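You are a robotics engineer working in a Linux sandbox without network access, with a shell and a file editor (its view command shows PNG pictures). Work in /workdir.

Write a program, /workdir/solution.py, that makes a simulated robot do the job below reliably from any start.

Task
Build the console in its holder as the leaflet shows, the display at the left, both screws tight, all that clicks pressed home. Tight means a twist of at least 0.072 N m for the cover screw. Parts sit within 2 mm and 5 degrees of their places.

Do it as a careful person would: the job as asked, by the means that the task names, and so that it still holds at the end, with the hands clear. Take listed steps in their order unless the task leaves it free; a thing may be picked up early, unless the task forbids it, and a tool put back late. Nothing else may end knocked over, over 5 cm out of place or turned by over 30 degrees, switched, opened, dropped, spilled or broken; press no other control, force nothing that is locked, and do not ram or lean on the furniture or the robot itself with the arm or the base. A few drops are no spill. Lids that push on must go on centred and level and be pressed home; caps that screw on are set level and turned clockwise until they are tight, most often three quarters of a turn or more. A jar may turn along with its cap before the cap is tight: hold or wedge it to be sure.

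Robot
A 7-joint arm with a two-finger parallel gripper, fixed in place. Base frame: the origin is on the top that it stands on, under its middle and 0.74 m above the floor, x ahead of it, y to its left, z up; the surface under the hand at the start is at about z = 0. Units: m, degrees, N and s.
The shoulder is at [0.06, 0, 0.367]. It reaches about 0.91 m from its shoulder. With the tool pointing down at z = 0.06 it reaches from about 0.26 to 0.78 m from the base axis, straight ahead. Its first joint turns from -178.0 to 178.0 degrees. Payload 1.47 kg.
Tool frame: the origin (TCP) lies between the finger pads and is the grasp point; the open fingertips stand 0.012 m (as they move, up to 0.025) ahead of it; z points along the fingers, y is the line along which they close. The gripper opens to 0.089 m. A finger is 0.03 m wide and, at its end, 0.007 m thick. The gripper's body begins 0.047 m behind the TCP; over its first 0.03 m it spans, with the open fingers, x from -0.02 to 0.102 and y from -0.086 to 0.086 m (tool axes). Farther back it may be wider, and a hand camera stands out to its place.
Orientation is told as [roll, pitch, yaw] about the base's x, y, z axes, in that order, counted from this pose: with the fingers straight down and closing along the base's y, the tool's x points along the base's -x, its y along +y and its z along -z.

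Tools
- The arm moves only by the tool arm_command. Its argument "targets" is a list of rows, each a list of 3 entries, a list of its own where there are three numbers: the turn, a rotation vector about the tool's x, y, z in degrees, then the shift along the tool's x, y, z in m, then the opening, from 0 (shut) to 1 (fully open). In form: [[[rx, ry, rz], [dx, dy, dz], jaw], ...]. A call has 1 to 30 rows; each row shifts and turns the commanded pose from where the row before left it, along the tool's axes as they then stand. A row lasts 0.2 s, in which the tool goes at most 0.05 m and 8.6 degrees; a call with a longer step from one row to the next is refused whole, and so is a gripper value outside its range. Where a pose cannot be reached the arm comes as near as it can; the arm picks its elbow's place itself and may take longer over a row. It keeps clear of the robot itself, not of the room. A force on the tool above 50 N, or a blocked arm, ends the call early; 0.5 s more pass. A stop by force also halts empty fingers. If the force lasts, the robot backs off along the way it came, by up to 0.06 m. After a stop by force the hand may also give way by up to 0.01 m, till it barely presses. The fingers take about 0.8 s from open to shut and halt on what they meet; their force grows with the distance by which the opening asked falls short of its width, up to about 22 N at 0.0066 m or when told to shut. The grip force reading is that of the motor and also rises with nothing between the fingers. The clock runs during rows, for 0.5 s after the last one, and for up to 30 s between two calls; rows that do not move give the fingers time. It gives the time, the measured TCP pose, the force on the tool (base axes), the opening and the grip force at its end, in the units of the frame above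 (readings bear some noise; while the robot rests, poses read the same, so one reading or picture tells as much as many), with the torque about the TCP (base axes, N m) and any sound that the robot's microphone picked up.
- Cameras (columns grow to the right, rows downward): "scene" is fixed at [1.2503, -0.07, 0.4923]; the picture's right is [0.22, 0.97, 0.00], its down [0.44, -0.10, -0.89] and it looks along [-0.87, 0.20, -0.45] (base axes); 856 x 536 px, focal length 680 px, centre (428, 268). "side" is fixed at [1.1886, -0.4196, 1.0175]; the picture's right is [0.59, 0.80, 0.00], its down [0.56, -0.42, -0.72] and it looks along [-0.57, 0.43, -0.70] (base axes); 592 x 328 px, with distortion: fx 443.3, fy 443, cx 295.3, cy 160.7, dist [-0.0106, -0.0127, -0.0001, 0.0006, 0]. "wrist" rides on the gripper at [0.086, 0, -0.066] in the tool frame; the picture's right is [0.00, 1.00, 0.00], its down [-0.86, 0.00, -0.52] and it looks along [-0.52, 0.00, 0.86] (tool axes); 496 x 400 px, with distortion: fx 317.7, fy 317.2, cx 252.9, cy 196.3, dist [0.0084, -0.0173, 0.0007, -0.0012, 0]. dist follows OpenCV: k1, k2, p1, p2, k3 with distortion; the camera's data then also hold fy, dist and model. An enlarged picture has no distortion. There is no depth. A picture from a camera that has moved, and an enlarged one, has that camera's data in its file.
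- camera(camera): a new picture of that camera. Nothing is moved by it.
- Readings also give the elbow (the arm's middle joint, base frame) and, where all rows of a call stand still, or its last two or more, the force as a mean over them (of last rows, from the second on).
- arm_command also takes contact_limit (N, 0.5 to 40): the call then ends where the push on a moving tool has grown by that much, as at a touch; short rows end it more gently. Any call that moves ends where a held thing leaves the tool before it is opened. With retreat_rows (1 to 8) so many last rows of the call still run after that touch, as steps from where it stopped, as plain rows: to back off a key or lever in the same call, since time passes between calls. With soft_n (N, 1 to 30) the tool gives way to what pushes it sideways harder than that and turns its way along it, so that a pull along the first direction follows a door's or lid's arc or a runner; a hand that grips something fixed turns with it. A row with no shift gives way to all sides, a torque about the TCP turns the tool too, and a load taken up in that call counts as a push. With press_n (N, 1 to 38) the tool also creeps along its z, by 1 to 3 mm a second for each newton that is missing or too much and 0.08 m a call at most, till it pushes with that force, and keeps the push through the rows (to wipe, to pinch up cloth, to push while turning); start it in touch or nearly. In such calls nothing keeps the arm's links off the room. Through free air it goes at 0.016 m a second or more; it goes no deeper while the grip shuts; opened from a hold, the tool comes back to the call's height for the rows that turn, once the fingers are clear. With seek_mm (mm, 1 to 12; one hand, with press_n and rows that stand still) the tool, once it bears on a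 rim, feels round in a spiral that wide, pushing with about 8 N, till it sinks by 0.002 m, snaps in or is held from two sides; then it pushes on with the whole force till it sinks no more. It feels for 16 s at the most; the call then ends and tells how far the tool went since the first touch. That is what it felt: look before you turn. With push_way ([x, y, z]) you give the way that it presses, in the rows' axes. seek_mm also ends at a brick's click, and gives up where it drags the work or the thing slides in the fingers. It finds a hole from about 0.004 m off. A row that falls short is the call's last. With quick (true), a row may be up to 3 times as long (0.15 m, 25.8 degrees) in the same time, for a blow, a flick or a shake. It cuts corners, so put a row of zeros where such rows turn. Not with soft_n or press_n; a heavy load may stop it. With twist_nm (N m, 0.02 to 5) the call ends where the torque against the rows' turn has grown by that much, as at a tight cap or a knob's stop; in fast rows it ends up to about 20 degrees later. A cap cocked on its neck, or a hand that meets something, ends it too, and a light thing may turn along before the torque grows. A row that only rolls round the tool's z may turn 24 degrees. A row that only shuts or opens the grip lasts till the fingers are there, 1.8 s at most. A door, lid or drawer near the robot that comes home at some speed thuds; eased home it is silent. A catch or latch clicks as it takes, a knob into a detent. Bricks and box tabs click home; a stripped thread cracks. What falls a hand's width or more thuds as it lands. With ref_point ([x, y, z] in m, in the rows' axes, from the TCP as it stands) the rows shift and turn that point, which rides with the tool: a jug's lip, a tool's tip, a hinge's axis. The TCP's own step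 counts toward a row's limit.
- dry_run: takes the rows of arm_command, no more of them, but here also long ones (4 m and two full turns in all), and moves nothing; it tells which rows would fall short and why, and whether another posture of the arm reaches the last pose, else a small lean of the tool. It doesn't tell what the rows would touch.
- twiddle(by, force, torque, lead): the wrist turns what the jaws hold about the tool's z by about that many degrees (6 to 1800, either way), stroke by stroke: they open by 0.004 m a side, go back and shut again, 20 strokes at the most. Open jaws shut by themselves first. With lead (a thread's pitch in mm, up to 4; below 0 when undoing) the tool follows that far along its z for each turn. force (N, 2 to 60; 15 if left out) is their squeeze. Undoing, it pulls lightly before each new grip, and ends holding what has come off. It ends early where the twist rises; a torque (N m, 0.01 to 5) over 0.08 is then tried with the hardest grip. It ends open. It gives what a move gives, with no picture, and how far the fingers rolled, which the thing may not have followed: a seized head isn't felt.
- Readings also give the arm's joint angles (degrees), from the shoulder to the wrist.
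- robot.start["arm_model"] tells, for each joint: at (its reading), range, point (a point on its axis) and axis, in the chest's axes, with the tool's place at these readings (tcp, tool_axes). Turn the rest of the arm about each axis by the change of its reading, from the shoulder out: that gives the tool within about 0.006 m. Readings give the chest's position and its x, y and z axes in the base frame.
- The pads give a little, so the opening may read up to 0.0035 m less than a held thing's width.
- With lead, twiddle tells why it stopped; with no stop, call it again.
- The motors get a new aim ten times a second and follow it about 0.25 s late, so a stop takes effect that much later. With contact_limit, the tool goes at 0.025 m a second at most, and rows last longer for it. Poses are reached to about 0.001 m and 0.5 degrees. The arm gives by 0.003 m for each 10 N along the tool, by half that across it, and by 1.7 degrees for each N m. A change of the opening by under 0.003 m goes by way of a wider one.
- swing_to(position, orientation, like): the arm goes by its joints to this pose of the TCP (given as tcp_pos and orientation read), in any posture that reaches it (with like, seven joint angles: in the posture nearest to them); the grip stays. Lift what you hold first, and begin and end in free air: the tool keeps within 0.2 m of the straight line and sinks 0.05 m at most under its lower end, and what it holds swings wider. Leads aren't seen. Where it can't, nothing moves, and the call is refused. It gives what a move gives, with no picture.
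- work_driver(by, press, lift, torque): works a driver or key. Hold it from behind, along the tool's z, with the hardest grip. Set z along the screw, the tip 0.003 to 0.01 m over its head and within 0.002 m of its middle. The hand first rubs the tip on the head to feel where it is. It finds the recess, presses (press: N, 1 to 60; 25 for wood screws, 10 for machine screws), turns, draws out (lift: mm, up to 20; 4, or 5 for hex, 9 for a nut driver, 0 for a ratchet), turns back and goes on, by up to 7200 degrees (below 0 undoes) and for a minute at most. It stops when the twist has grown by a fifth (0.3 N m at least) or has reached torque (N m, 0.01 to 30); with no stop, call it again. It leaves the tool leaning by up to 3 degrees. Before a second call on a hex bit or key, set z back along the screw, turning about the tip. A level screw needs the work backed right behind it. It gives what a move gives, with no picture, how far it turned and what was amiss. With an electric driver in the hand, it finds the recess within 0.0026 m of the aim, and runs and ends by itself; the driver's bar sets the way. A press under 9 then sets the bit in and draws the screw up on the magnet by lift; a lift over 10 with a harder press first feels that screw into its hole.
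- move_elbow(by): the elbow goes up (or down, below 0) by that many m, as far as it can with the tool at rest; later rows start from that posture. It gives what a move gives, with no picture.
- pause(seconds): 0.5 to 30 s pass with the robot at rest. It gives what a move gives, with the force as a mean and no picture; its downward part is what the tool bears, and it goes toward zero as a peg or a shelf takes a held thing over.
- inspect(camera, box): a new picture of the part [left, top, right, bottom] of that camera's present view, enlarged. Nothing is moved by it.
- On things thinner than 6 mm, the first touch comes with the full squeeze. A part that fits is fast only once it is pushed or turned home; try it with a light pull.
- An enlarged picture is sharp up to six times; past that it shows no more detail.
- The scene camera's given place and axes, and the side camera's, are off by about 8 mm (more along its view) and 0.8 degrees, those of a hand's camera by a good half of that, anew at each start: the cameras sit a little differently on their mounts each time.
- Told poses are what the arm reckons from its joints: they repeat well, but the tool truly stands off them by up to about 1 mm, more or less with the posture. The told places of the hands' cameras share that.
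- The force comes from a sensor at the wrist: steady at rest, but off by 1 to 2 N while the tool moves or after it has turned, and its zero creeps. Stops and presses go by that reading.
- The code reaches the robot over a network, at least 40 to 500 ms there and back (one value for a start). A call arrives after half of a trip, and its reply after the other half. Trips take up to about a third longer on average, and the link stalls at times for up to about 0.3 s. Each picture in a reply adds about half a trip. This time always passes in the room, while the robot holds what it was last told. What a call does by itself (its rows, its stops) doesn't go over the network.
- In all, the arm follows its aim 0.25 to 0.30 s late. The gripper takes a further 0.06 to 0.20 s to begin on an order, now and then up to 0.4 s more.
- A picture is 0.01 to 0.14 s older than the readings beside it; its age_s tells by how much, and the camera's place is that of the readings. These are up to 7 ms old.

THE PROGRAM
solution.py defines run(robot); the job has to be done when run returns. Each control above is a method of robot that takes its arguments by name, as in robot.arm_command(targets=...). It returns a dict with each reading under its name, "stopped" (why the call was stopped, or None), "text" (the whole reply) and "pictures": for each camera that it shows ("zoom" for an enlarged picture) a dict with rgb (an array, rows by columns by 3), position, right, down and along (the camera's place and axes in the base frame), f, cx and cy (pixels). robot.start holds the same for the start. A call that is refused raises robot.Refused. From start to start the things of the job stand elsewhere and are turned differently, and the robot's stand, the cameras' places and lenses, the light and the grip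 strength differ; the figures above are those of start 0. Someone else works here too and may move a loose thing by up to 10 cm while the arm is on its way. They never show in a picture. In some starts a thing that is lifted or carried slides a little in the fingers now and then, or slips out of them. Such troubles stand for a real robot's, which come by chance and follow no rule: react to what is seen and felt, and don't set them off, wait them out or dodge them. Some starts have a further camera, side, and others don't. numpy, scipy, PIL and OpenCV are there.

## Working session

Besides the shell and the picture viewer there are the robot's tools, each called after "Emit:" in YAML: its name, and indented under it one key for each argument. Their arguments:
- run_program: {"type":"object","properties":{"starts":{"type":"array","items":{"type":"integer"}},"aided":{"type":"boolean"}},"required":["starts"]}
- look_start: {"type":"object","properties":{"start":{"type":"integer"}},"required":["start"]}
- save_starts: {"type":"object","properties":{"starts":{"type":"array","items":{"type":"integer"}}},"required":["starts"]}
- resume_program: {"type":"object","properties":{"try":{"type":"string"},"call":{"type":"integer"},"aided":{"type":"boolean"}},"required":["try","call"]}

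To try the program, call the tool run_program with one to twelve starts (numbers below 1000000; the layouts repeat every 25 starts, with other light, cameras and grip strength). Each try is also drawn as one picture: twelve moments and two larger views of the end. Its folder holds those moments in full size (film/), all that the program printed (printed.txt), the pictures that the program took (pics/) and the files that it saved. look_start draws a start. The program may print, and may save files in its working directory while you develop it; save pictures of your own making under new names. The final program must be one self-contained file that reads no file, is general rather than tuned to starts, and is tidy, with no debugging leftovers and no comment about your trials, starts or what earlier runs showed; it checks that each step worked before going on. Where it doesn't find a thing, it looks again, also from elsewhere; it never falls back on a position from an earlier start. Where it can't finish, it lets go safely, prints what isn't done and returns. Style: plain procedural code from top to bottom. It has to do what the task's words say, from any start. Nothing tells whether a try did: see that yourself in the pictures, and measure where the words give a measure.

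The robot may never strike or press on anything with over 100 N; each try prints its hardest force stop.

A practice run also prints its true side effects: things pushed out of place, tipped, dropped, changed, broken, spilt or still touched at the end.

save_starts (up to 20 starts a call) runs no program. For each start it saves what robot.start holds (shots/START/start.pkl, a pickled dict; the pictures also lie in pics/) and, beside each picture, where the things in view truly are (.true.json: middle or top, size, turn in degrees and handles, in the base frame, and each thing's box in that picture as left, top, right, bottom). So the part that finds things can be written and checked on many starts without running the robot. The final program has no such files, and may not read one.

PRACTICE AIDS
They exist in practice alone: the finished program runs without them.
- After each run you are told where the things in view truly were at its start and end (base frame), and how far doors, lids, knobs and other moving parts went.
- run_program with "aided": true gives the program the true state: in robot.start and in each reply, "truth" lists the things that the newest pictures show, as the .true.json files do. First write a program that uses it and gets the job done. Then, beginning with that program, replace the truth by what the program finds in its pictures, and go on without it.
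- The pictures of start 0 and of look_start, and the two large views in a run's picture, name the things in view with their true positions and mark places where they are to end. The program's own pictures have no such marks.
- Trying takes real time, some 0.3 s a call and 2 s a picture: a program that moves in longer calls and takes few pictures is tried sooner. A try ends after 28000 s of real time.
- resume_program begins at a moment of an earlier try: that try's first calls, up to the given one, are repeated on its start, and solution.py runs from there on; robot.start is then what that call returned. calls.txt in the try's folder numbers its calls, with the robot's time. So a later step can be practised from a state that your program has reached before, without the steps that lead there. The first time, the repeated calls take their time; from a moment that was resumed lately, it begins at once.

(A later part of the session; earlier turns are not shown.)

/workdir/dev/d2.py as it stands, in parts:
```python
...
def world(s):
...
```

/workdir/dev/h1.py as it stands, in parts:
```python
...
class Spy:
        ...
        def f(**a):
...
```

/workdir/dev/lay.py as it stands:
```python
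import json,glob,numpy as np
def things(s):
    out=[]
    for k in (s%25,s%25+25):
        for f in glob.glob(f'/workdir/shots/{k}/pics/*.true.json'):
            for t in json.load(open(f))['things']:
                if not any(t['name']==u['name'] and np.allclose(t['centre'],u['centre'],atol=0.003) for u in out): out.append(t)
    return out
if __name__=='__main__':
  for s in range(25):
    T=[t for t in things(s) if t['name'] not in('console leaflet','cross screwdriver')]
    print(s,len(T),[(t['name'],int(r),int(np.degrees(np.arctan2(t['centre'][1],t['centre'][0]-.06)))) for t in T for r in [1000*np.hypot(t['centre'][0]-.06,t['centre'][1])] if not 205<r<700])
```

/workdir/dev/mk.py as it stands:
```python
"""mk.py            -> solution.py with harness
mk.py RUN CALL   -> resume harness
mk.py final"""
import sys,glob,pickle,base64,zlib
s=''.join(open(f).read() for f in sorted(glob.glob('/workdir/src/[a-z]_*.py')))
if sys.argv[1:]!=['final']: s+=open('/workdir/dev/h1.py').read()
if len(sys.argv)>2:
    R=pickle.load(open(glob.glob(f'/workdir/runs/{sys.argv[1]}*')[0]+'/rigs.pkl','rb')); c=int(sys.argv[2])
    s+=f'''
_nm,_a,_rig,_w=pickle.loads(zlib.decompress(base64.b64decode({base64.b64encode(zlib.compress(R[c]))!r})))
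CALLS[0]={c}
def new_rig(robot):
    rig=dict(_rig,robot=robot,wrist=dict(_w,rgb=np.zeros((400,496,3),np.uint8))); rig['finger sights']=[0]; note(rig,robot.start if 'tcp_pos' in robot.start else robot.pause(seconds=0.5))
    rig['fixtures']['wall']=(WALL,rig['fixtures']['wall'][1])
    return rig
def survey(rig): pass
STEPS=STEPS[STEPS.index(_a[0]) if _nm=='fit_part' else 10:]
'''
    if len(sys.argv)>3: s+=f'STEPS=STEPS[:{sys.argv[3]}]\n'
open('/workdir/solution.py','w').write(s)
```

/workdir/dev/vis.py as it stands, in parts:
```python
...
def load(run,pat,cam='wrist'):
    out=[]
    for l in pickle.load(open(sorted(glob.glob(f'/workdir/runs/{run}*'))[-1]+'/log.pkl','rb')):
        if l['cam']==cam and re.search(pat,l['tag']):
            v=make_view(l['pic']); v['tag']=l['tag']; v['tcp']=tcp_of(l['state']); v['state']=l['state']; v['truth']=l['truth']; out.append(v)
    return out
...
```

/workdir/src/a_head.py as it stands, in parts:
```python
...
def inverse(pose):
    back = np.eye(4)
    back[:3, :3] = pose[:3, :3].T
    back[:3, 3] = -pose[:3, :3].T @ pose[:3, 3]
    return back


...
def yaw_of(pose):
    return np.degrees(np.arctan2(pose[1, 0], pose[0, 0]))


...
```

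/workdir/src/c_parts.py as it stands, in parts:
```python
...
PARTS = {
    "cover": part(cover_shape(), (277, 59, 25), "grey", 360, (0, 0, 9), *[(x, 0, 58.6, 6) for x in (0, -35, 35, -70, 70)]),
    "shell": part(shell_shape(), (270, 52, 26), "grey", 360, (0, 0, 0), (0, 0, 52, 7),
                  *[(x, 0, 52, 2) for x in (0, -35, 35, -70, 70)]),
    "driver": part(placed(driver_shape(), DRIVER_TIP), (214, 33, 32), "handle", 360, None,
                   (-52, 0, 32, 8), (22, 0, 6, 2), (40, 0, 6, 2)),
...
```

```bash
cd /workdir && cat dev/t2.py; cat dev/d1.py | head -40; python - <<'E'
import pickle
st=pickle.load(open('/workdir/shots/0/start.pkl','rb')); print(st['arm_model']['range'])
E
for s in 2 7 24 14; do echo == $s; tail -8 runs/fake_$s/trace.txt; echo; done
```

```text
"""why did a travel fail: t2.py RUN [call]"""
import sys; AA=sys.argv[1:]; sys.argv=['x']
exec(open('/workdir/dev/v2.py').read())
np.set_printoptions(precision=0,suppress=True,linewidth=170)
R=pickle.load(open(f'runs/{AA[0]}/rigs.pkl','rb')); c=-int(AA[1]) if AA[1:] else max(k for k in R if k<0); rig,G=pickle.loads(R[c])
rig['fixtures']['wall']=(WALL,rig['fixtures']['wall'][1])
names=['table','stand',*rig['fixtures'],*[n for n in rig['poses'] if n!=rig['holding']]]
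def tight(P): g=gaps_to(th,pts,P); return [(names[i],round(float(g[i]),1)) for i in np.argsort(g)[:3]]
pts,th=moving_points(rig),obstacles(rig,rig['holding'])
print(c,rig['holding'],'from',to_six(rig['tool']),rig['reply']['joint angles'],tight([rig['tool']]),'to',to_six(G),tight([G]))
w0=way_up(rig['aim'],pts,th); w=way_up(G,pts,th); print('way0',w0 and w0[-1][:3,3],'way',w and w[-1][:3,3],'post',postures(rig,G),len(clear_postures(rig,G)))
if w0: rig['reply']['joint angles']=posture(rig,w0[-1],rig['reply']['joint angles'])
for f in clear_postures(rig,G) if w else ():
    a=posture(rig,w[-1],f); print(a,swings_to(rig,a,pts,th) if a is not None else None)
"""offline detection test on logged panoramas"""
import sys; A=sys.argv[1:]; sys.argv=['x']
exec(open('/workdir/dev/v2.py').read())
from lay import things
N={'console shell':'shell','console cover':'cover','display window':'window','speed knob':'knob','cross screwdriver':'driver','cover screw':'screw'}
def truth(s): return [(N.get(t['name'],t['name']),upright(1000*t['centre'][0],1000*t['centre'][1],1000*t['foot_top_z'][0],t['yaw'])) for t in things(s)]
def err(T,name,P):
    c=[(length((Q-P)[:3,3]),wrap(yaw_of(Q)-yaw_of(P),PARTS[name]['period']) if PARTS[name]['period'] else 0) for n,Q in T if name.endswith(n)]
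    return min(c) if c else (0,0)
_s=sightings; REC={}
def sightings(rig,view,name):
    f=_s(rig,view,name); REC.setdefault(name,[]).extend((sh,P) for P,sh in f); return f
def test(run,pic=False):
    s=int(run.split('start')[1]); V=logof(run,'pan'); T=truth(s); t0=time.process_time()
    for v in V: v['hiders'].append((STAND,np.eye(4)))
    H=blue_frame(V[0]); H,sh=refine(HOLDER,H,V[:1],(5,5,.5,.01,.01,2),reach=2.5); L,sl=find_leaflet(H,V[:3])
    if H[:3,0]@L[:3,0]<0: H=H@turn(z=180)
    rig=dict(holder=H,poses={},table=np.zeros((0,2)),fixtures={'leaflet':(LEAFLET_BULK,L),'wall':(WALL,L),'holder':(HOLDER_BULK,H)})
    out=[]
    for vs in [V[:3]]+[[v] for v in V[3:]]:
        REC.clear(); had=set(rig['poses']); spot_parts(rig,vs)
        for n in PARTS:
            if n in had: continue
            R=[(sh,err(T,n,P)) for sh,P in REC.get(n,[])]; good=max([sh for sh,e in R if e[0]<7 and abs(e[1])<12],default=0); bad=max([sh for sh,e in R if not(e[0]<7 and abs(e[1])<12)],default=0)
            flag='' if n in rig['poses'] and good>bad else '!WRONG' if n in rig['poses'] else '?'
            out.append(f"{n[:5]}{flag} {good*100:.0f}/{bad*100:.0f}")
        out.append('|')
    print(s,'%.0fs'%(time.process_time()-t0),' '.join(out))
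    if pic: save([overlay(v,[(PARTS[n]['shape'],P) for n,P in rig['poses'].items()]+[(LEAFLET,L)],1,1)//(2-v['open'][...,None]) for v in V[:4]],2,.7)
    return rig,V
if __name__=='__main__':
    for r in A: test(r.split('/')[-1],len(A)==1)
[[-175.0, 175.0], [-116.0, 118.0], [-175.0, 175.0], [-3.0, 181.0], [-175.0, 175.0], [-95.0, 178.0], [-175.0, 175.0]]
== 2
   0    0.0       travel  <190.7 395.5 116.4 y-6.0 t58.0> -> True
   0    0.0       measure_driver  3 -> True [  0.   -0.  172.5]
   0    0.0     tip_driver -> True
   0    0.0     release  <235.8 390.8 0.0 y-6.0 t0.0> 14 -> None F[0 0 0] w47.0
   0    0.0   lay_driver_down -> None
   0    0.0   put_driver_back  <708.0 452.0 0.0 y-179.0 t0.0>
   0    0.0     relocate  driver (<708.0 452.0 0.0 y-179.0 t0.0> <693.0 451.7 0.0 y-179.0 t0.0> <693.3 436.7 0.0 y-179.0 t0.0> <692.7 466.7 0.0 y-179.0 t0.0> <678.0 451.5 0.0 y-179.0 t0.0>)
   0    0.0       plan_move  driver (<708.0 452.0 0.0 y-179.0 t0.0> <693.0 451.7 0.0 y-179.0 t0.0> <693.3 436.7 0.0 y-179.0 t0.0> <692.7 466.7 0.0 y-179.0 t0.0> <678.0 451.5 0.0 y-179.0 t0.0>)
== 7
   0    0.0       travel  <164.3 359.1 116.4 y-6.0 t58.0> -> True
   0    0.0       measure_driver  3 -> True [ -0.   -0.  172.5]
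   0    0.0     tip_driver -> True
   0    0.0     release  <209.4 354.4 0.0 y-6.0 t0.0> 14 -> None F[0 0 0] w47.0
   0    0.0   lay_driver_down -> None
   0    0.0   put_driver_back  <737.2 405.1 0.0 y179.6 t0.0>
   0    0.0     relocate  driver (<737.2 405.1 0.0 y179.6 t0.0> <722.2 405.2 0.0 y179.6 t0.0> <722.0 390.2 0.0 y179.6 t0.0> <722.3 420.2 0.0 y179.6 t0.0> <707.2 405.3 0.0 y179.6 t0.0>)
   0    0.0       plan_move  driver (<737.2 405.1 0.0 y179.6 t0.0> <722.2 405.2 0.0 y179.6 t0.0> <722.0 390.2 0.0 y179.6 t0.0> <722.3 420.2 0.0 y179.6 t0.0> <707.2 405.3 0.0 y179.6 t0.0>)
== 24
   0    0.0       travel  <489.3 240.8 116.4 y-78.0 t58.0> -> True
   0    0.0       measure_driver  3 -> True [  0.   -0.  172.5]
   0    0.0     tip_driver -> True
   0    0.0     release  <498.7 196.5 0.0 y-78.0 t0.0> 14 -> None F[0 0 0] w47.0
   0    0.0   lay_driver_down -> None
   0    0.0   put_driver_back  <823.0 -176.2 0.0 y134.3 t0.0>
   0    0.0     relocate  driver (<823.0 -176.2 0.0 y134.3 t0.0> <812.5 -165.5 0.0 y134.3 t0.0> <801.8 -176.0 0.0 y134.3 t0.0> <823.3 -155.0 0.0 y134.3 t0.0> <802.0 -154.8 0.0 y134.3 t0.0>)
   0    0.0       plan_move  driver (<823.0 -176.2 0.0 y134.3 t0.0> <812.5 -165.5 0.0 y134.3 t0.0> <801.8 -176.0 0.0 y134.3 t0.0> <823.3 -155.0 0.0 y134.3 t0.0> <802.0 -154.8 0.0 y134.3 t0.0>)
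== 14
   0    0.0     offer -> (0 True)
   0    0.0     release  <611.7 -48.0 27.8 y-178.4 t0.0> 5 -> None F[0 0 0] w14.0
   0    0.0   put_in -> True
   0    0.0 fit_part -> None
   0    0.0 fit_part  right screw
   0    0.0   fetch  right screw ((<9.0 0.0 38.6 y180.0 t0.0> 9 0.000668) (<1.5 0.0 40.5 y180.0 t15.0> 9 0.3) (<-1.5 0.0 40.5 y180.0 t15.0> 9 0.3) (<2.3 1.3 41.0 y-150.0 t24.0> 9 0.3) (<-2.6 0.0 41.0 y180.0 t24.0> 9 0.3))
   0    0.0     relocate  right screw 
   0    0.0       plan_move  right screw 
```

```bash
cd /workdir && for s in 4 8 10 11 15 16 17 18; do echo == $s; n=$(grep -n '!' runs/fake_$s/trace.txt | head -1 | cut -d: -f1); n=${n:-$(wc -l < runs/fake_$s/trace.txt)}; sed -n "$((n-4)),$((n+2))p" runs/fake_$s/trace.txt | cut -c1-190; done
```

```text
== 4
   0    0.0     relocate -> True
   0    0.0     take  driver <440.2 -276.3 0.0 y-30.1 t0.0> <-70.0 0.0 26.3 y-0.0 t58.0> 33
   0    0.0       approach  driver <440.2 -276.3 0.0 y-30.1 t0.0> <-70.0 0.0 26.3 y-0.0 t58.0>
   0    0.0         travel  <346.7 -222.0 50.1 y-30.1 t58.0> <379.7 -241.1 26.3 y-30.1 t58.0> -> False
   0    0.0         !travel failed 0 [-47.2, 55.7, 1.1, 156.4, -13.4, -88.9, -9.4] <378.3 -246.4 90.1 y-30.1 t58.0>
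   0    0.0       approach -> None
   0    0.0     take -> False F[0 0 0] w42.0
== 8
   0    0.0   fetch  right screw ((<9.0 0.0 38.6 y180.0 t0.0> 9 0.0328) (<9.0 -0.0 38.6 y-0.0 t0.0> 9 0.901) (<1.5 0.0 40.5 y180.0 t15.0> 9 0.3) (<-1.5 0.0 40.5 y180.0 t15.0> 9 0.3) (<2.5 0.
   0    0.0     take  right screw <204.9 -187.1 8.0 y134.5 t0.0> <9.0 0.0 38.6 y180.0 t0.0> 9
   0    0.0       approach  right screw <204.9 -187.1 8.0 y134.5 t0.0> <9.0 0.0 38.6 y180.0 t0.0>
   0    0.0         travel  <198.6 -180.7 91.6 y-45.5 t0.0> <198.6 -180.7 46.6 y-45.5 t0.0> -> False
   0    0.0         !travel failed 0 [-52.5, -35.4, -0.0, 175.6, 0.0, 39.8, -7.0] <198.6 -180.7 175.8 y-45.5 t0.0>
   0    0.0       approach -> None
   0    0.0     take -> False F[0 0 0] w18.0
== 10
   0    0.0   fetch  right screw ((<9.0 0.0 38.6 y180.0 t0.0> 9 0.00356) (<9.0 -0.0 38.6 y-0.0 t0.0> 9 1.45) (<-1.5 0.0 40.5 y-0.0 t15.0> 9 0.3) (<-1.5 0.0 40.5 y180.0 t15.0> 9 0.3) (<-2.5 -
   0    0.0     take  right screw <68.0 -135.0 8.0 y-135.0 t0.0> <9.4 9.4 38.1 y-135.0 t56.0> 9
   0    0.0       approach  right screw <68.0 -135.0 8.0 y-135.0 t0.0> <9.4 9.4 38.1 y-135.0 t56.0>
   0    0.0         travel  <68.0 -185.7 71.3 y90.0 t56.0> <68.0 -148.4 46.1 y90.0 t56.0> -> False
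   0    0.0         !travel failed 0 [-12.6, 23.4, 0.1, 95.6, 1.0, 75.9, 3.5] <560.2 -107.0 258.3 y-16.4 t15.0>
   0    0.0       approach -> None
   0    0.0     take -> False F[0 0 0] w18.0
== 11
   0    0.0   line_up_driver 
   0    0.0     tip_driver  -42 4 <176.4 -234.7 26.3 y-6.0 t58.0>
   0    0.0       tipping_site  -42 (24.4 4) <176.4 -234.7 26.3 y-6.0 t58.0> -> <148.4 -415.7 0.0 y162.0 t42.0>
   0    0.0       travel  <98.7 -399.6 189.4 y162.0 t42.0> -> False
   0    0.0       !travel failed 0 [-118.2, 12.1, -2.3, 155.7, -120.3, -64.1, 12.1] <176.4 -234.7 256.3 y-6.0 t58.0>
   0    0.0       travel  <98.7 -399.6 189.4 y162.0 t42.0> -> False
   0    0.0       !travel failed 0 [-118.2, 12.1, -2.3, 155.7, -120.3, -64.1, 12.1] <176.4 -234.7 256.3 y-6.0 t58.0>
== 15
   0    0.0     take -> False F[0 0 0] w42.0
   0    0.0     take  driver <216.0 -286.0 0.0 y2.0 t0.0> <-70.0 0.0 26.3 y-0.0 t58.0> 33
   0    0.0       approach  driver <216.0 -286.0 0.0 y2.0 t0.0> <-70.0 0.0 26.3 y-0.0 t58.0>
   0    0.0         travel  <113.2 -289.6 105.8 y2.0 t58.0> <146.0 -288.4 26.3 y2.0 t58.0> -> True
   0    0.0       approach -> <216.0 -286.0 0.0 y2.0 t0.0>
   0    0.0     take -> False F[0 0 0] w42.0
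== 16
   0    0.0   fetch  green button ((<-0.0 0.0 33.8 y180.0 t0.0> 14 8.8e-05))
   0    0.0     take  green button <271.0 75.0 0.0 y-166.0 t0.0> <-0.0 0.0 33.8 y180.0 t0.0> 14
   0    0.0       approach  green button <271.0 75.0 0.0 y-166.0 t0.0> <-0.0 0.0 33.8 y180.0 t0.0>
   0    0.0         travel  <271.0 75.0 78.8 y14.0 t0.0> <271.0 75.0 33.8 y14.0 t0.0> -> False
   0    0.0         !travel failed 0 [19.6, -5.2, -0.0, 174.1, 0.0, 11.2, 5.6] <289.8 81.7 95.7 y14.0 t0.0>
   0    0.0       approach -> None
   0    0.0     take -> False F[0 0 0] w23.0
== 17
   0    0.0   fetch  yellow button ((<-0.0 0.0 33.8 y180.0 t0.0> 14 0.00557) (<0.0 -0.0 33.8 y-0.0 t0.0> 14 1.36))
   0    0.0     take  yellow button <151.0 -204.0 0.0 y131.0 t0.0> <-0.0 0.0 33.8 y180.0 t0.0> 14
   0    0.0       approach  yellow button <151.0 -204.0 0.0 y131.0 t0.0> <-0.0 0.0 33.8 y180.0 t0.0>
   0    0.0         travel  <151.0 -204.0 78.8 y-49.0 t0.0> <151.0 -204.0 33.8 y-49.0 t0.0> -> False
   0    0.0         !travel failed 0 [-66.0, -5.3, -0.0, 174.2, 0.0, 11.1, -17.0] <159.1 -222.3 95.7 y-49.0 t0.0>
   0    0.0       approach -> None
   0    0.0     take -> False F[0 0 0] w23.0
== 18
   0    0.0   lay_driver_down  <188.0 -296.0 0.0 y1.0 t0.0>
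   0    0.0     tip_driver  58.0 23.0 <188.0 -296.0 0.0 y1.0 t0.0>
   0    0.0       tipping_site  58.0 (-1.18e-15 23.0) <188.0 -296.0 0.0 y1.0 t0.0> -> <157.7 -459.7 0.0 y-108.0 t58.0>
   0    0.0       travel  <202.9 -320.6 116.4 y-108.0 t58.0> -> False
   0    0.0       !travel failed 0 [-31.7, -18.9, 3.6, 146.8, 33.3, -11.7, -39.3] <481.9 -303.2 456.5 y-13.0 t62.2>
   0    0.0       travel  <202.9 -320.6 116.4 y-108.0 t58.0> -> False
   0    0.0       !travel failed 0 [-31.7, -18.9, 3.6, 146.8, 33.3, -11.7, -39.3] <481.9 -303.2 456.5 y-13.0 t62.2>
```

```bash
cd /workdir && cat dev/lay.py; cat > /tmp/q.py <<'E'
import sys; sys.argv=['x']
exec(open('/workdir/dev/d2.py').read())
for s in range(25):
    w=world(s); H=w['holder']; P=w['poses']; f=lambda p:'(%.0f %.0f y%.0f)'%(*p[:2,3],yaw_of(p))
    print(s,'H',f(H),*[n+f(P[n])+'rel'+f(inverse(H)@P[n])+'z%.0f'%P[n][2,3] if n in P else 'NO '+n for n in('driver','left screw','right screw')],[n for n in PARTS if n not in P and 'screw' not in n and n!='driver'])
E
python /tmp/q.py; grep -h -H 'spotted \(driver\|screw block\)' runs/0[23]*/trace.txt | awk '{print $1,$5,$6,$7,$8,$9,$10}' | sort -u | head -40; ls shots | wc -l
```

```text
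import json,glob,numpy as np
def things(s):
    out=[]
    for k in (s%25,s%25+25):
        for f in glob.glob(f'/workdir/shots/{k}/pics/*.true.json'):
            for t in json.load(open(f))['things']:
                if not any(t['name']==u['name'] and np.allclose(t['centre'],u['centre'],atol=0.003) for u in out): out.append(t)
    return out
if __name__=='__main__':
  for s in range(25):
    T=[t for t in things(s) if t['name'] not in('console leaflet','cross screwdriver')]
    print(s,len(T),[(t['name'],int(r),int(np.degrees(np.arctan2(t['centre'][1],t['centre'][0]-.06)))) for t in T for r in [1000*np.hypot(t['centre'][0]-.06,t['centre'][1])] if not 205<r<700])
0 H (474 103 y-0) NO driver left screw(798 135 y0)rel(324 33 y0)z8 right screw(720 155 y-165)rel(246 53 y-165)z0 []
1 H (250 420 y90) driver(40 641 y-94)rel(222 209 y176)z0 left screw(295 735 y-163)rel(315 -46 y107)z0 right screw(247 640 y-27)rel(220 2 y-117)z0 []
2 H (417 250 y0) driver(708 452 y-179)rel(292 199 y-179)z0 left screw(748 285 y0)rel(331 32 y-0)z8 right screw(653 217 y-17)rel(235 -35 y-17)z0 []
3 H (470 -117 y-46) driver(803 -158 y137)rel(259 213 y-177)z0 left screw(591 -292 y1)rel(210 -33 y47)z0 right screw(629 -319 y44)rel(256 -24 y90)z0 []
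4 H (444 -96 y135) driver(191 -135 y-40)rel(152 206 y-175)z0 left screw(299 90 y173)rel(234 -30 y38)z0 right screw(341 180 y145)rel(267 -123 y10)z0 []
5 H (480 -148 y-180) NO driver left screw(224 -146 y-51)rel(256 -3 y129)z0 right screw(334 -85 y168)rel(146 -64 y-12)z0 []
6 H (473 -122 y-44) NO driver left screw(591 -393 y-158)rel(273 -112 y-114)z0 right screw(465 -388 y-86)rel(179 -196 y-42)z0 []
7 H (466 202 y-0) NO driver left screw(732 195 y58)rel(266 -5 y58)z0 right screw(666 186 y-115)rel(201 -15 y-115)z0 []
8 H (439 91 y-136) driver(423 -209 y46)rel(222 203 y-178)z0 left screw(223 -78 y94)rel(273 -30 y-130)z0 NO right screw []
9 H (472 -123 y-44) driver(813 -142 y156)rel(258 225 y-160)z0 left screw(730 -328 y-45)rel(328 33 y-1)z8 right screw(754 -352 y-45)rel(362 33 y-1)z8 []
10 H (424 -100 y179) NO driver left screw(233 -130 y-9)rel(190 35 y172)z0 right screw(68 -135 y180)rel(355 44 y1)z8 []
11 H (480 -49 y180) driver(246 -242 y-6)rel(233 194 y174)z0 left screw(288 107 y-169)rel(193 -155 y11)z0 right screw(232 -62 y161)rel(248 14 y-19)z0 []
12 H (421 240 y2) NO driver left screw(525 137 y84)rel(101 -105 y82)z0 right screw(616 148 y-4)rel(193 -97 y-6)z0 []
13 H (478 -197 y-179) NO driver left screw(260 -68 y-166)rel(217 -131 y13)z0 NO right screw []
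14 H (488 -52 y-178) driver(281 -259 y-2)rel(213 202 y176)z0 left screw(229 -23 y-134)rel(258 -36 y44)z0 NO right screw []
15 H (479 -107 y178) driver(216 -286 y2)rel(258 186 y-176)z0 left screw(152 -135 y180)rel(326 37 y2)z8 right screw(118 -135 y180)rel(360 38 y2)z8 []
16 H (483 -50 y179) driver(249 -247 y-2)rel(233 199 y179)z0 left screw(217 -28 y106)rel(266 -20 y-73)z0 right screw(214 -67 y161)rel(269 19 y-18)z0 []
17 H (407 -141 y-179) NO driver left screw(116 -189 y92)rel(292 41 y-89)z0 right screw(205 -207 y180)rel(203 61 y-1)z0 []
18 H (479 -104 y179) driver(188 -296 y1)rel(289 195 y-178)z0 left screw(292 -49 y-131)rel(188 -53 y50)z0 NO right screw []
19 H (471 200 y0) NO driver left screw(747 124 y156)rel(275 -78 y156)z0 right screw(707 153 y-125)rel(236 -49 y-125)z0 []
20 H (474 -108 y180) NO driver left screw(195 -111 y-11)rel(279 4 y169)z0 NO right screw []
21 H (427 -207 y-180) NO driver left screw(228 -139 y-53)rel(199 -70 y127)z0 right screw(145 -169 y2)rel(282 -40 y-178)z0 []
22 H (480 -104 y-179) NO driver left screw(298 -65 y103)rel(181 -43 y-78)z0 right screw(359 -16 y120)rel(120 -90 y-61)z0 []
23 H (476 -149 y179) NO driver left screw(152 -185 y180)rel(324 39 y1)z8 right screw(176 -98 y-48)rel(301 -48 y133)z0 []
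24 H (488 -126 y-46) NO driver left screw(607 -406 y-99)rel(283 -110 y-53)z0 right screw(754 -352 y-45)rel(348 33 y1)z8 []
runs/027_start12/trace.txt: driver <701.2 472.3 -0.0 y-173.5 t0.0>
runs/027_start12/trace.txt: screw block <764.8 285.6 -0.0 y-0.2
runs/028_start12/trace.txt: driver <700.3 472.4 -0.0 y-173.4 t0.0>
runs/028_start12/trace.txt: screw block <764.4 286.0 -0.0 y-0.0
runs/028_start2/trace.txt: driver <705.4 451.7 -0.0 y-179.3 t0.0>
runs/028_start2/trace.txt: screw block <764.1 285.3 -0.0 y-0.1
runs/028_start3/trace.txt: driver <803.6 -157.1 -0.0 y136.3 t0.0>
runs/028_start3/trace.txt: screw block <743.2 -339.3 -0.0 y134.8
runs/028_start6/trace.txt: driver <740.2 -105.6 -0.0 y136.0 t0.0>
runs/028_start6/trace.txt: screw block <742.5 -338.9 -0.0 y134.9
runs/030_start0/trace.txt: driver <751.2 289.6 -0.0 y177.5 t0.0>
runs/030_start0/trace.txt: driver <753.2 288.7 -0.0 y177.4 t0.0>
runs/030_start0/trace.txt: screw block <814.1 134.9 -0.0 y0.0
runs/030_start10/trace.txt: driver <133.2 -300.7 -0.0 y-11.1 t0.0>
runs/030_start10/trace.txt: screw block <85.7 -135.8 -0.0 y0.1
runs/030_start15/trace.txt: driver <216.6 -286.1 -0.0 y1.6 t0.0>
runs/030_start15/trace.txt: screw block <135.0 -135.2 -0.0 y0.1
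runs/030_start23/trace.txt: driver <216.1 -364.7 -0.0 y0.4 t0.0>
runs/030_start23/trace.txt: screw block <135.6 -185.3 -0.0 y-0.0
runs/030_start4/trace.txt: driver <193.3 -137.7 0.0 y-40.3 t0.0>
runs/030_start4/trace.txt: screw block <178.3 127.9 -0.0 y135.1
runs/030_start5/trace.txt: driver <247.6 -359.3 -0.0 y-12.7 t0.0>
runs/030_start5/trace.txt: screw block <135.9 -185.8 -0.0 y-0.0
runs/030_start6/trace.txt: driver <739.6 -105.9 -0.0 y135.9 t0.0>
runs/030_start6/trace.txt: screw block <741.6 -339.1 -0.0 y134.9
runs/030_start9/trace.txt: driver <811.5 -140.2 -0.0 y155.1 t0.0>
runs/030_start9/trace.txt: screw block <742.3 -338.3 -0.0 y135.0
40
```

```bash
cd /workdir && python dev/mk.py && cat >> solution.py <<'E'
def fit_part(rig,name):
    RIGS[CALLS[0]]=pickle.dumps(('fit_part',(name,),{k:v for k,v in rig.items() if k not in('robot','reply','finger sights','wrist')},{k:v for k,v in rig['wrist'].items() if k in('f','centre','told')}))
    raise RuntimeError('this is a survey only; unknown: '+str([n for n in PARTS if n not in rig['poses']]))
STEPS=['shell']
E
```

```text
(no output)
```

Emit:
run_program:
  starts: [7,8,11,13,14,16,17,18,19,20,21,24]

```text
start 7: the program ran to its end; ended at 69 s after 54 calls; force stops 0; side effects: none; picture: runs/034_start7/film.png
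truly, at the start (base frame, m): console shell middle [0.172, 0.367, 0.013], turned 168.0 degrees; display board middle [0.265, 0.037, 0.008], turned -119.0 degrees; key board middle [0.426, 0.099, 0.017], turned 22.0 degrees; console cover middle [0.7, 0.327, 0.013], turned 2.0 degrees; green button middle [0.545, 0.119, 0.011], turned 30.0 degrees; yellow button middle [0.657, 0.234, 0.011], turned -129.0 degrees; red button middle [0.445, 0.349, 0.011], turned -124.0 degrees; cover screw middle [0.732, 0.195, 0.009], turned 58.0 degrees; cover screw middle [0.666, 0.186, 0.009], turned -115.0 degrees; beeper middle [0.26, 0.116, 0.008], turned 78.0 degrees; display window middle [0.138, 0.248, 0.005], turned -137.0 degrees; speed knob middle [0.671, 0.116, 0.008], turned -22.0 degrees; safety tag middle [0.772, 0.198, 0.012], turned -158.0 degrees; console leaflet middle [0.399, 0.553, 0.133], turned 4.0 degrees
truly, at the end (base frame, m): console shell middle [0.172, 0.367, 0.013], turned 168.0 degrees; display board middle [0.265, 0.037, 0.008], turned -119.0 degrees; key board middle [0.426, 0.099, 0.017], turned 22.0 degrees; console cover middle [0.7, 0.327, 0.013], turned 2.0 degrees; green button middle [0.545, 0.119, 0.011], turned 30.0 degrees; yellow button middle [0.657, 0.234, 0.011], turned -129.0 degrees; red button middle [0.445, 0.349, 0.011], turned -124.0 degrees; cover screw middle [0.732, 0.195, 0.009], turned 58.0 degrees; cover screw middle [0.666, 0.186, 0.009], turned -115.0 degrees; beeper middle [0.26, 0.116, 0.008], turned 78.0 degrees; display window middle [0.138, 0.248, 0.005], turned -137.0 degrees; speed knob middle [0.671, 0.116, 0.008], turned -22.0 degrees; safety tag middle [0.772, 0.198, 0.012], turned -158.0 degrees; console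 leaflet middle [0.399, 0.553, 0.133], turned 4.0 degrees
Stopped because this is a survey only; unknown: []. Not done: shell.
calls 54 time 68 cpu 77 odd 0

start 8: the simulator could not run this start; take another

start 11: the program ran to its end; ended at 125 s after 55 calls; force stops 0; side effects: none; picture: runs/034_start11/film.png
truly, at the start (base frame, m): console shell middle [0.714, -0.249, 0.013], turned -178.0 degrees; display board middle [0.743, -0.06, 0.008], turned -86.0 degrees; key board middle [0.793, 0.106, 0.017], turned 168.0 degrees; console cover middle [0.277, -0.153, 0.013], turned 179.0 degrees; green button middle [0.512, -0.264, 0.011], turned -158.0 degrees; yellow button middle [0.537, 0.026, 0.011], turned 166.0 degrees; red button middle [0.305, 0.029, 0.011], turned 102.0 degrees; cover screw middle [0.288, 0.107, 0.009], turned -169.0 degrees; cover screw middle [0.232, -0.062, 0.009], turned 161.0 degrees; beeper middle [0.459, 0.056, 0.008], turned -20.0 degrees; display window middle [0.825, -0.082, 0.005], turned 126.0 degrees; speed knob middle [0.535, -0.179, 0.008], turned 128.0 degrees; safety tag middle [0.484, -0.147, 0.012], turned -116.0 degrees
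truly, at the end (base frame, m): console shell middle [0.714, -0.249, 0.013], turned -178.0 degrees; display board middle [0.743, -0.06, 0.008], turned -86.0 degrees; key board middle [0.793, 0.106, 0.017], turned 168.0 degrees; console cover middle [0.277, -0.153, 0.013], turned 179.0 degrees; green button middle [0.512, -0.264, 0.011], turned -158.0 degrees; yellow button middle [0.537, 0.026, 0.011], turned 166.0 degrees; red button middle [0.305, 0.029, 0.011], turned 102.0 degrees; cover screw middle [0.288, 0.107, 0.009], turned -169.0 degrees; cover screw middle [0.232, -0.062, 0.009], turned 161.0 degrees; beeper middle [0.459, 0.056, 0.008], turned -20.0 degrees; display window middle [0.825, -0.082, 0.005], turned 126.0 degrees; speed knob middle [0.535, -0.179, 0.008], turned 128.0 degrees; safety tag middle [0.484, -0.147, 0.012], turned -116.0 degrees; console leaflet middle [0.48, -0.404, 0.133], turned 180.0 degrees; cross screwdriver middle [0.246, -0.242, 0.015], turned -6.0 degrees
Stopped because this is a survey only; unknown: []. Not done: shell.
calls 55 time 124 cpu 75 odd 0

start 13: the simulator could not run this start; take another

start 14: the program ran to its end; ended at 69 s after 55 calls; force stops 0; side effects: none; picture: runs/034_start14/film.png
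truly, at the start (base frame, m): console shell middle [0.663, -0.181, 0.013], turned -6.0 degrees; display board middle [0.695, 0.019, 0.008], turned 106.0 degrees; key board middle [0.771, -0.092, 0.017], turned 166.0 degrees; console cover middle [0.303, -0.183, 0.013], turned 176.0 degrees; green button middle [0.325, 0.048, 0.011], turned 45.0 degrees; yellow button middle [0.485, 0.075, 0.011], turned -74.0 degrees; red button middle [0.416, 0.049, 0.011], turned -28.0 degrees; cover screw middle [0.229, -0.023, 0.009], turned -134.0 degrees; beeper middle [0.579, 0.029, 0.008], turned 76.0 degrees; display window middle [0.807, 0.099, 0.005], turned 102.0 degrees; speed knob middle [0.413, 0.104, 0.008], turned -81.0 degrees; safety tag middle [0.305, 0.003, 0.012], turned -161.0 degrees; console leaflet middle [0.471, -0.414, 0.133], turned 178.0 degrees; cross screwdriver middle [0.281, -0.259, 0.015], turned -2.0 degrees
truly, at the end (base frame, m): console shell middle [0.663, -0.181, 0.013], turned -6.0 degrees; display board middle [0.695, 0.019, 0.008], turned 106.0 degrees; key board middle [0.771, -0.092, 0.017], turned 166.0 degrees; console cover middle [0.303, -0.183, 0.013], turned 176.0 degrees; green button middle [0.325, 0.048, 0.011], turned 45.0 degrees; yellow button middle [0.485, 0.075, 0.011], turned -74.0 degrees; red button middle [0.416, 0.049, 0.011], turned -28.0 degrees; cover screw middle [0.229, -0.023, 0.009], turned -134.0 degrees; beeper middle [0.579, 0.029, 0.008], turned 76.0 degrees; display window middle [0.807, 0.099, 0.005], turned 102.0 degrees; speed knob middle [0.413, 0.104, 0.008], turned -81.0 degrees; safety tag middle [0.305, 0.003, 0.012], turned -161.0 degrees; console leaflet middle [0.471, -0.414, 0.133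], turned 178.0 degrees; cross screwdriver middle [0.281, -0.259, 0.015], turned -2.0 degrees
Stopped because this is a survey only; unknown: []. Not done: shell.
calls 55 time 69 cpu 74 odd 0

start 16: the program ran to its end; ended at 114 s after 55 calls; force stops 0; side effects: none; picture: runs/034_start16/film.png
truly, at the start (base frame, m): console shell middle [0.514, -0.243, 0.013], turned -179.0 degrees; display board middle [0.794, 0.031, 0.008], turned -156.0 degrees; key board middle [0.76, -0.206, 0.017], turned -38.0 degrees; console cover middle [0.289, -0.162, 0.013], turned 179.0 degrees; green button middle [0.271, 0.075, 0.011], turned 149.0 degrees; yellow button middle [0.312, 0.041, 0.011], turned -39.0 degrees; red button middle [0.283, -0.04, 0.011], turned -31.0 degrees; cover screw middle [0.217, -0.028, 0.009], turned 106.0 degrees; cover screw middle [0.214, -0.067, 0.009], turned 161.0 degrees; beeper middle [0.542, -0.16, 0.008], turned -125.0 degrees; display window middle [0.64, 0.09, 0.005], turned -111.0 degrees; speed knob middle [0.431, 0.053, 0.008], turned -171.0 degrees; safety tag middle [0.29, -0.084, 0.012], turned -70.0 degrees; cross screwdriver middle [0.249, -0.247, 0.015], turned -2.0 degrees
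truly, at the end (base frame, m): console shell middle [0.514, -0.243, 0.013], turned -179.0 degrees; display board middle [0.794, 0.031, 0.008], turned -156.0 degrees; key board middle [0.76, -0.206, 0.017], turned -38.0 degrees; console cover middle [0.289, -0.162, 0.013], turned 179.0 degrees; green button middle [0.271, 0.075, 0.011], turned 149.0 degrees; yellow button middle [0.312, 0.041, 0.011], turned -39.0 degrees; red button middle [0.283, -0.04, 0.011], turned -31.0 degrees; cover screw middle [0.217, -0.028, 0.009], turned 106.0 degrees; cover screw middle [0.214, -0.067, 0.009], turned 161.0 degrees; beeper middle [0.542, -0.16, 0.008], turned -125.0 degrees; display window middle [0.64, 0.09, 0.005], turned -111.0 degrees; speed knob middle [0.431, 0.053, 0.008], turned -171.0 degrees; safety tag middle [0.29, -0.084, 0.012], turned -70.0 degrees; console leaflet middle [0.492, -0.412, 0.133], turned -178.0 degrees; cross screwdriver middle [0.249, -0.247, 0.015], turned -2.0 degrees
Stopped because this is a survey only; unknown: []. Not done: shell.
calls 55 time 113 cpu 79 odd 0

start 17: the program did not end by itself; ended at 39 s after 51 calls; force stops 0; side effects: none; picture: runs/034_start17/film.png
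truly, at the start (base frame, m): console shell middle [0.641, -0.315, 0.013], turned 168.0 degrees; display board middle [0.502, 0.06, 0.008], turned -123.0 degrees; key board middle [0.494, -0.069, 0.017], turned 4.0 degrees; console cover middle [0.183, -0.273, 0.013], turned 180.0 degrees; green button middle [0.277, -0.06, 0.011], turned 99.0 degrees; yellow button middle [0.151, -0.204, 0.011], turned 11.0 degrees; red button middle [0.347, -0.068, 0.011], turned 90.0 degrees; cover screw middle [0.116, -0.189, 0.009], turned 92.0 degrees; cover screw middle [0.205, -0.207, 0.009], turned 180.0 degrees; beeper middle [0.595, -0.177, 0.008], turned 69.0 degrees; display window middle [0.844, -0.113, 0.005], turned 124.0 degrees; speed knob middle [0.17, -0.142, 0.008], turned -87.0 degrees; safety tag middle [0.402, -0.338, 0.012], turned 122.0 degrees
truly, at the end (base frame, m): console shell middle [0.641, -0.315, 0.013], turned 168.0 degrees; display board middle [0.502, 0.06, 0.008], turned -123.0 degrees; key board middle [0.494, -0.069, 0.017], turned 4.0 degrees; console cover middle [0.183, -0.273, 0.013], turned 180.0 degrees; green button middle [0.277, -0.06, 0.011], turned 99.0 degrees; yellow button middle [0.151, -0.204, 0.011], turned 11.0 degrees; red button middle [0.347, -0.068, 0.011], turned 90.0 degrees; cover screw middle [0.116, -0.189, 0.009], turned 92.0 degrees; cover screw middle [0.205, -0.207, 0.009], turned 180.0 degrees; beeper middle [0.595, -0.177, 0.008], turned 69.0 degrees; display window middle [0.844, -0.113, 0.005], turned 124.0 degrees; speed knob middle [0.17, -0.142, 0.008], turned -87.0 degrees; safety tag middle [0.402, -0.338, 0.012], turned 122.0 degrees; console leaflet middle [0.407, -0.509, 0.133], turned 180.0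 degrees; cross screwdriver middle [0.107, -0.347, 0.015], turned -4.0 degrees

start 18: the program did not end by itself; ended at 52 s after 54 calls; force stops 0; side effects: none; picture: runs/034_start18/film.png
truly, at the start (base frame, m): console shell middle [0.765, -0.23, 0.013], turned -179.0 degrees; display board middle [0.533, 0.108, 0.008], turned 180.0 degrees; key board middle [0.753, -0.072, 0.017], turned -156.0 degrees; console cover middle [0.288, -0.221, 0.013], turned -177.0 degrees; green button middle [0.449, -0.026, 0.011], turned -104.0 degrees; yellow button middle [0.215, -0.093, 0.011], turned 134.0 degrees; red button middle [0.272, -0.142, 0.011], turned -133.0 degrees; cover screw middle [0.292, -0.049, 0.009], turned -131.0 degrees; beeper middle [0.523, -0.28, 0.008], turned 154.0 degrees; display window middle [0.858, -0.019, 0.005], turned -126.0 degrees; speed knob middle [0.365, 0.015, 0.008], turned -55.0 degrees; safety tag middle [0.51, 0.043, 0.012], turned 57.0 degrees; console leaflet middle [0.494, -0.448, 0.133], turned -180.0 degrees; cross screwdriver middle [0.188, -0.296, 0.015], turned 1.0 degrees
truly, at the end (base frame, m): console shell middle [0.765, -0.23, 0.013], turned -179.0 degrees; display board middle [0.533, 0.108, 0.008], turned 180.0 degrees; key board middle [0.753, -0.072, 0.017], turned -156.0 degrees; console cover middle [0.288, -0.221, 0.013], turned -177.0 degrees; green button middle [0.449, -0.026, 0.011], turned -104.0 degrees; yellow button middle [0.215, -0.093, 0.011], turned 134.0 degrees; red button middle [0.272, -0.142, 0.011], turned -133.0 degrees; cover screw middle [0.292, -0.049, 0.009], turned -131.0 degrees; beeper middle [0.523, -0.28, 0.008], turned 154.0 degrees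; display window middle [0.858, -0.019, 0.005], turned -126.0 degrees; speed knob middle [0.365, 0.015, 0.008], turned -55.0 degrees; safety tag middle [0.51, 0.043, 0.012], turned 57.0 degrees; console leaflet middle [0.494, -0.448, 0.133], turned -180.0 degrees

start 19: the simulator could not run this start; take another

start 20: the program did not end by itself; ended at 36 s after 55 calls; force stops 0; side effects: none; picture: runs/034_start20/film.png
truly, at the start (base frame, m): console shell middle [0.618, -0.245, 0.013], turned -160.0 degrees; display board middle [0.708, 0.07, 0.008], turned -101.0 degrees; key board middle [0.493, 0.005, 0.017], turned -6.0 degrees; console cover middle [0.258, -0.218, 0.013], turned -178.0 degrees; green button middle [0.363, -0.026, 0.011], turned -8.0 degrees; yellow button middle [0.302, 0.094, 0.011], turned 138.0 degrees; red button middle [0.405, -0.286, 0.011], turned 152.0 degrees; cover screw middle [0.195, -0.111, 0.009], turned -11.0 degrees; beeper middle [0.787, -0.065, 0.008], turned 5.0 degrees; display window middle [0.722, -0.047, 0.005], turned -8.0 degrees; speed knob middle [0.28, 0.144, 0.008], turned -133.0 degrees; safety tag middle [0.259, -0.059, 0.012], turned 148.0 degrees
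truly, at the end (base frame, m): console shell middle [0.618, -0.245, 0.013], turned -160.0 degrees; display board middle [0.708, 0.07, 0.008], turned -101.0 degrees; key board middle [0.493, 0.005, 0.017], turned -6.0 degrees; console cover middle [0.258, -0.218, 0.013], turned -178.0 degrees; green button middle [0.363, -0.026, 0.011], turned -8.0 degrees; yellow button middle [0.302, 0.094, 0.011], turned 138.0 degrees; red button middle [0.405, -0.286, 0.011], turned 152.0 degrees; cover screw middle [0.195, -0.111, 0.009], turned -11.0 degrees; beeper middle [0.787, -0.065, 0.008], turned 5.0 degrees; display window middle [0.722, -0.047, 0.005], turned -8.0 degrees; speed knob middle [0.28, 0.144, 0.008], turned -133.0 degrees; safety tag middle [0.259, -0.059, 0.012], turned 148.0 degrees; console leaflet middle [0.417, -0.451, 0.133], turned 175.0 degrees; cross screwdriver middle [0.24, -0.295, 0.015], turned 0.0 degrees

start 21: the program ran to its end; ended at 55 s after 67 calls; force stops 0; side effects: none; picture: runs/034_start21/film.png
truly, at the start (base frame, m): console shell middle [0.701, -0.364, 0.013], turned -12.0 degrees; display board middle [0.794, -0.137, 0.008], turned -18.0 degrees; key board middle [0.599, -0.08, 0.017], turned -166.0 degrees; console cover middle [0.24, -0.315, 0.013], turned 178.0 degrees; green button middle [0.218, -0.199, 0.011], turned 67.0 degrees; yellow button middle [0.436, -0.049, 0.011], turned 93.0 degrees; red button middle [0.477, -0.085, 0.011], turned -61.0 degrees; cover screw middle [0.228, -0.139, 0.009], turned -53.0 degrees; cover screw middle [0.145, -0.169, 0.009], turned 2.0 degrees; beeper middle [0.695, -0.094, 0.008], turned 82.0 degrees; display window middle [0.71, -0.237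, 0.005], turned 103.0 degrees; speed knob middle [0.293, -0.104, 0.008], turned 83.0 degrees; safety tag middle [0.492, -0.281, 0.012], turned -22.0 degrees
truly, at the end (base frame, m): console shell middle [0.701, -0.364, 0.013], turned -12.0 degrees; display board middle [0.794, -0.137, 0.008], turned -18.0 degrees; key board middle [0.599, -0.08, 0.017], turned -166.0 degrees; console cover middle [0.24, -0.315, 0.013], turned 178.0 degrees; green button middle [0.218, -0.199, 0.011], turned 67.0 degrees; yellow button middle [0.436, -0.049, 0.011], turned 93.0 degrees; red button middle [0.477, -0.085, 0.011], turned -61.0 degrees; cover screw middle [0.228, -0.139, 0.009], turned -53.0 degrees; cover screw middle [0.145, -0.169, 0.009], turned 2.0 degrees; beeper middle [0.695, -0.094, 0.008], turned 82.0 degrees; display window middle [0.71, -0.237, 0.005], turned 103.0 degrees; speed knob middle [0.293, -0.104, 0.008], turned 83.0 degrees; safety tag middle [0.492, -0.281, 0.012], turned -22.0 degrees; cross screwdriver middle [0.198, -0.386, 0.015], turned 2.0 degrees; console leaflet middle [0.408, -0.544, 0.133], turned -176.0 degrees
Stopped because this is a survey only; unknown: []. Not done: shell.
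calls 67 time 47 cpu 36 odd 0

start 24: the program did not end by itself; ended at 49 s after 55 calls; force stops 0; side effects: none; picture: runs/034_start24/film.png
truly, at the start (base frame, m): console shell middle [0.382, 0.284, 0.013], turned -43.0 degrees; display board middle [0.303, 0.049, 0.008], turned 132.0 degrees; key board middle [0.209, -0.075, 0.017], turned -50.0 degrees; console cover middle [0.695, -0.172, 0.013], turned -50.0 degrees; green button middle [0.461, -0.242, 0.011], turned 2.0 degrees; yellow button middle [0.632, -0.217, 0.011], turned 40.0 degrees; red button middle [0.673, -0.298, 0.011], turned 84.0 degrees; cover screw middle [0.607, -0.406, 0.009], turned -99.0 degrees; cover screw middle [0.754, -0.352, 0.017], turned -45.0 degrees; beeper middle [0.229, 0.146, 0.008], turned -87.0 degrees; display window middle [0.305, 0.195, 0.005], turned -45.0 degrees; speed knob middle [0.526, -0.306, 0.008], turned 45.0 degrees; safety tag middle [0.613, -0.267, 0.012], turned 171.0 degrees
truly, at the end (base frame, m): console shell middle [0.382, 0.284, 0.013], turned -43.0 degrees; display board middle [0.303, 0.049, 0.008], turned 132.0 degrees; key board middle [0.209, -0.075, 0.017], turned -50.0 degrees; console cover middle [0.695, -0.172, 0.013], turned -50.0 degrees; green button middle [0.461, -0.242, 0.011], turned 2.0 degrees; yellow button middle [0.632, -0.217, 0.011], turned 40.0 degrees; red button middle [0.673, -0.298, 0.011], turned 84.0 degrees; cover screw middle [0.607, -0.406, 0.009], turned -99.0 degrees; cover screw middle [0.754, -0.352, 0.017], turned -45.0 degrees; beeper middle [0.229, 0.146, 0.008], turned -87.0 degrees; display window middle [0.305, 0.195, 0.005], turned -45.0 degrees; speed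 knob middle [0.526, -0.306, 0.008], turned 45.0 degrees; safety tag middle [0.613, -0.267, 0.012], turned 171.0 degrees; console leaflet middle [0.773, 0.069, 0.133], turned -50.0 degrees
```

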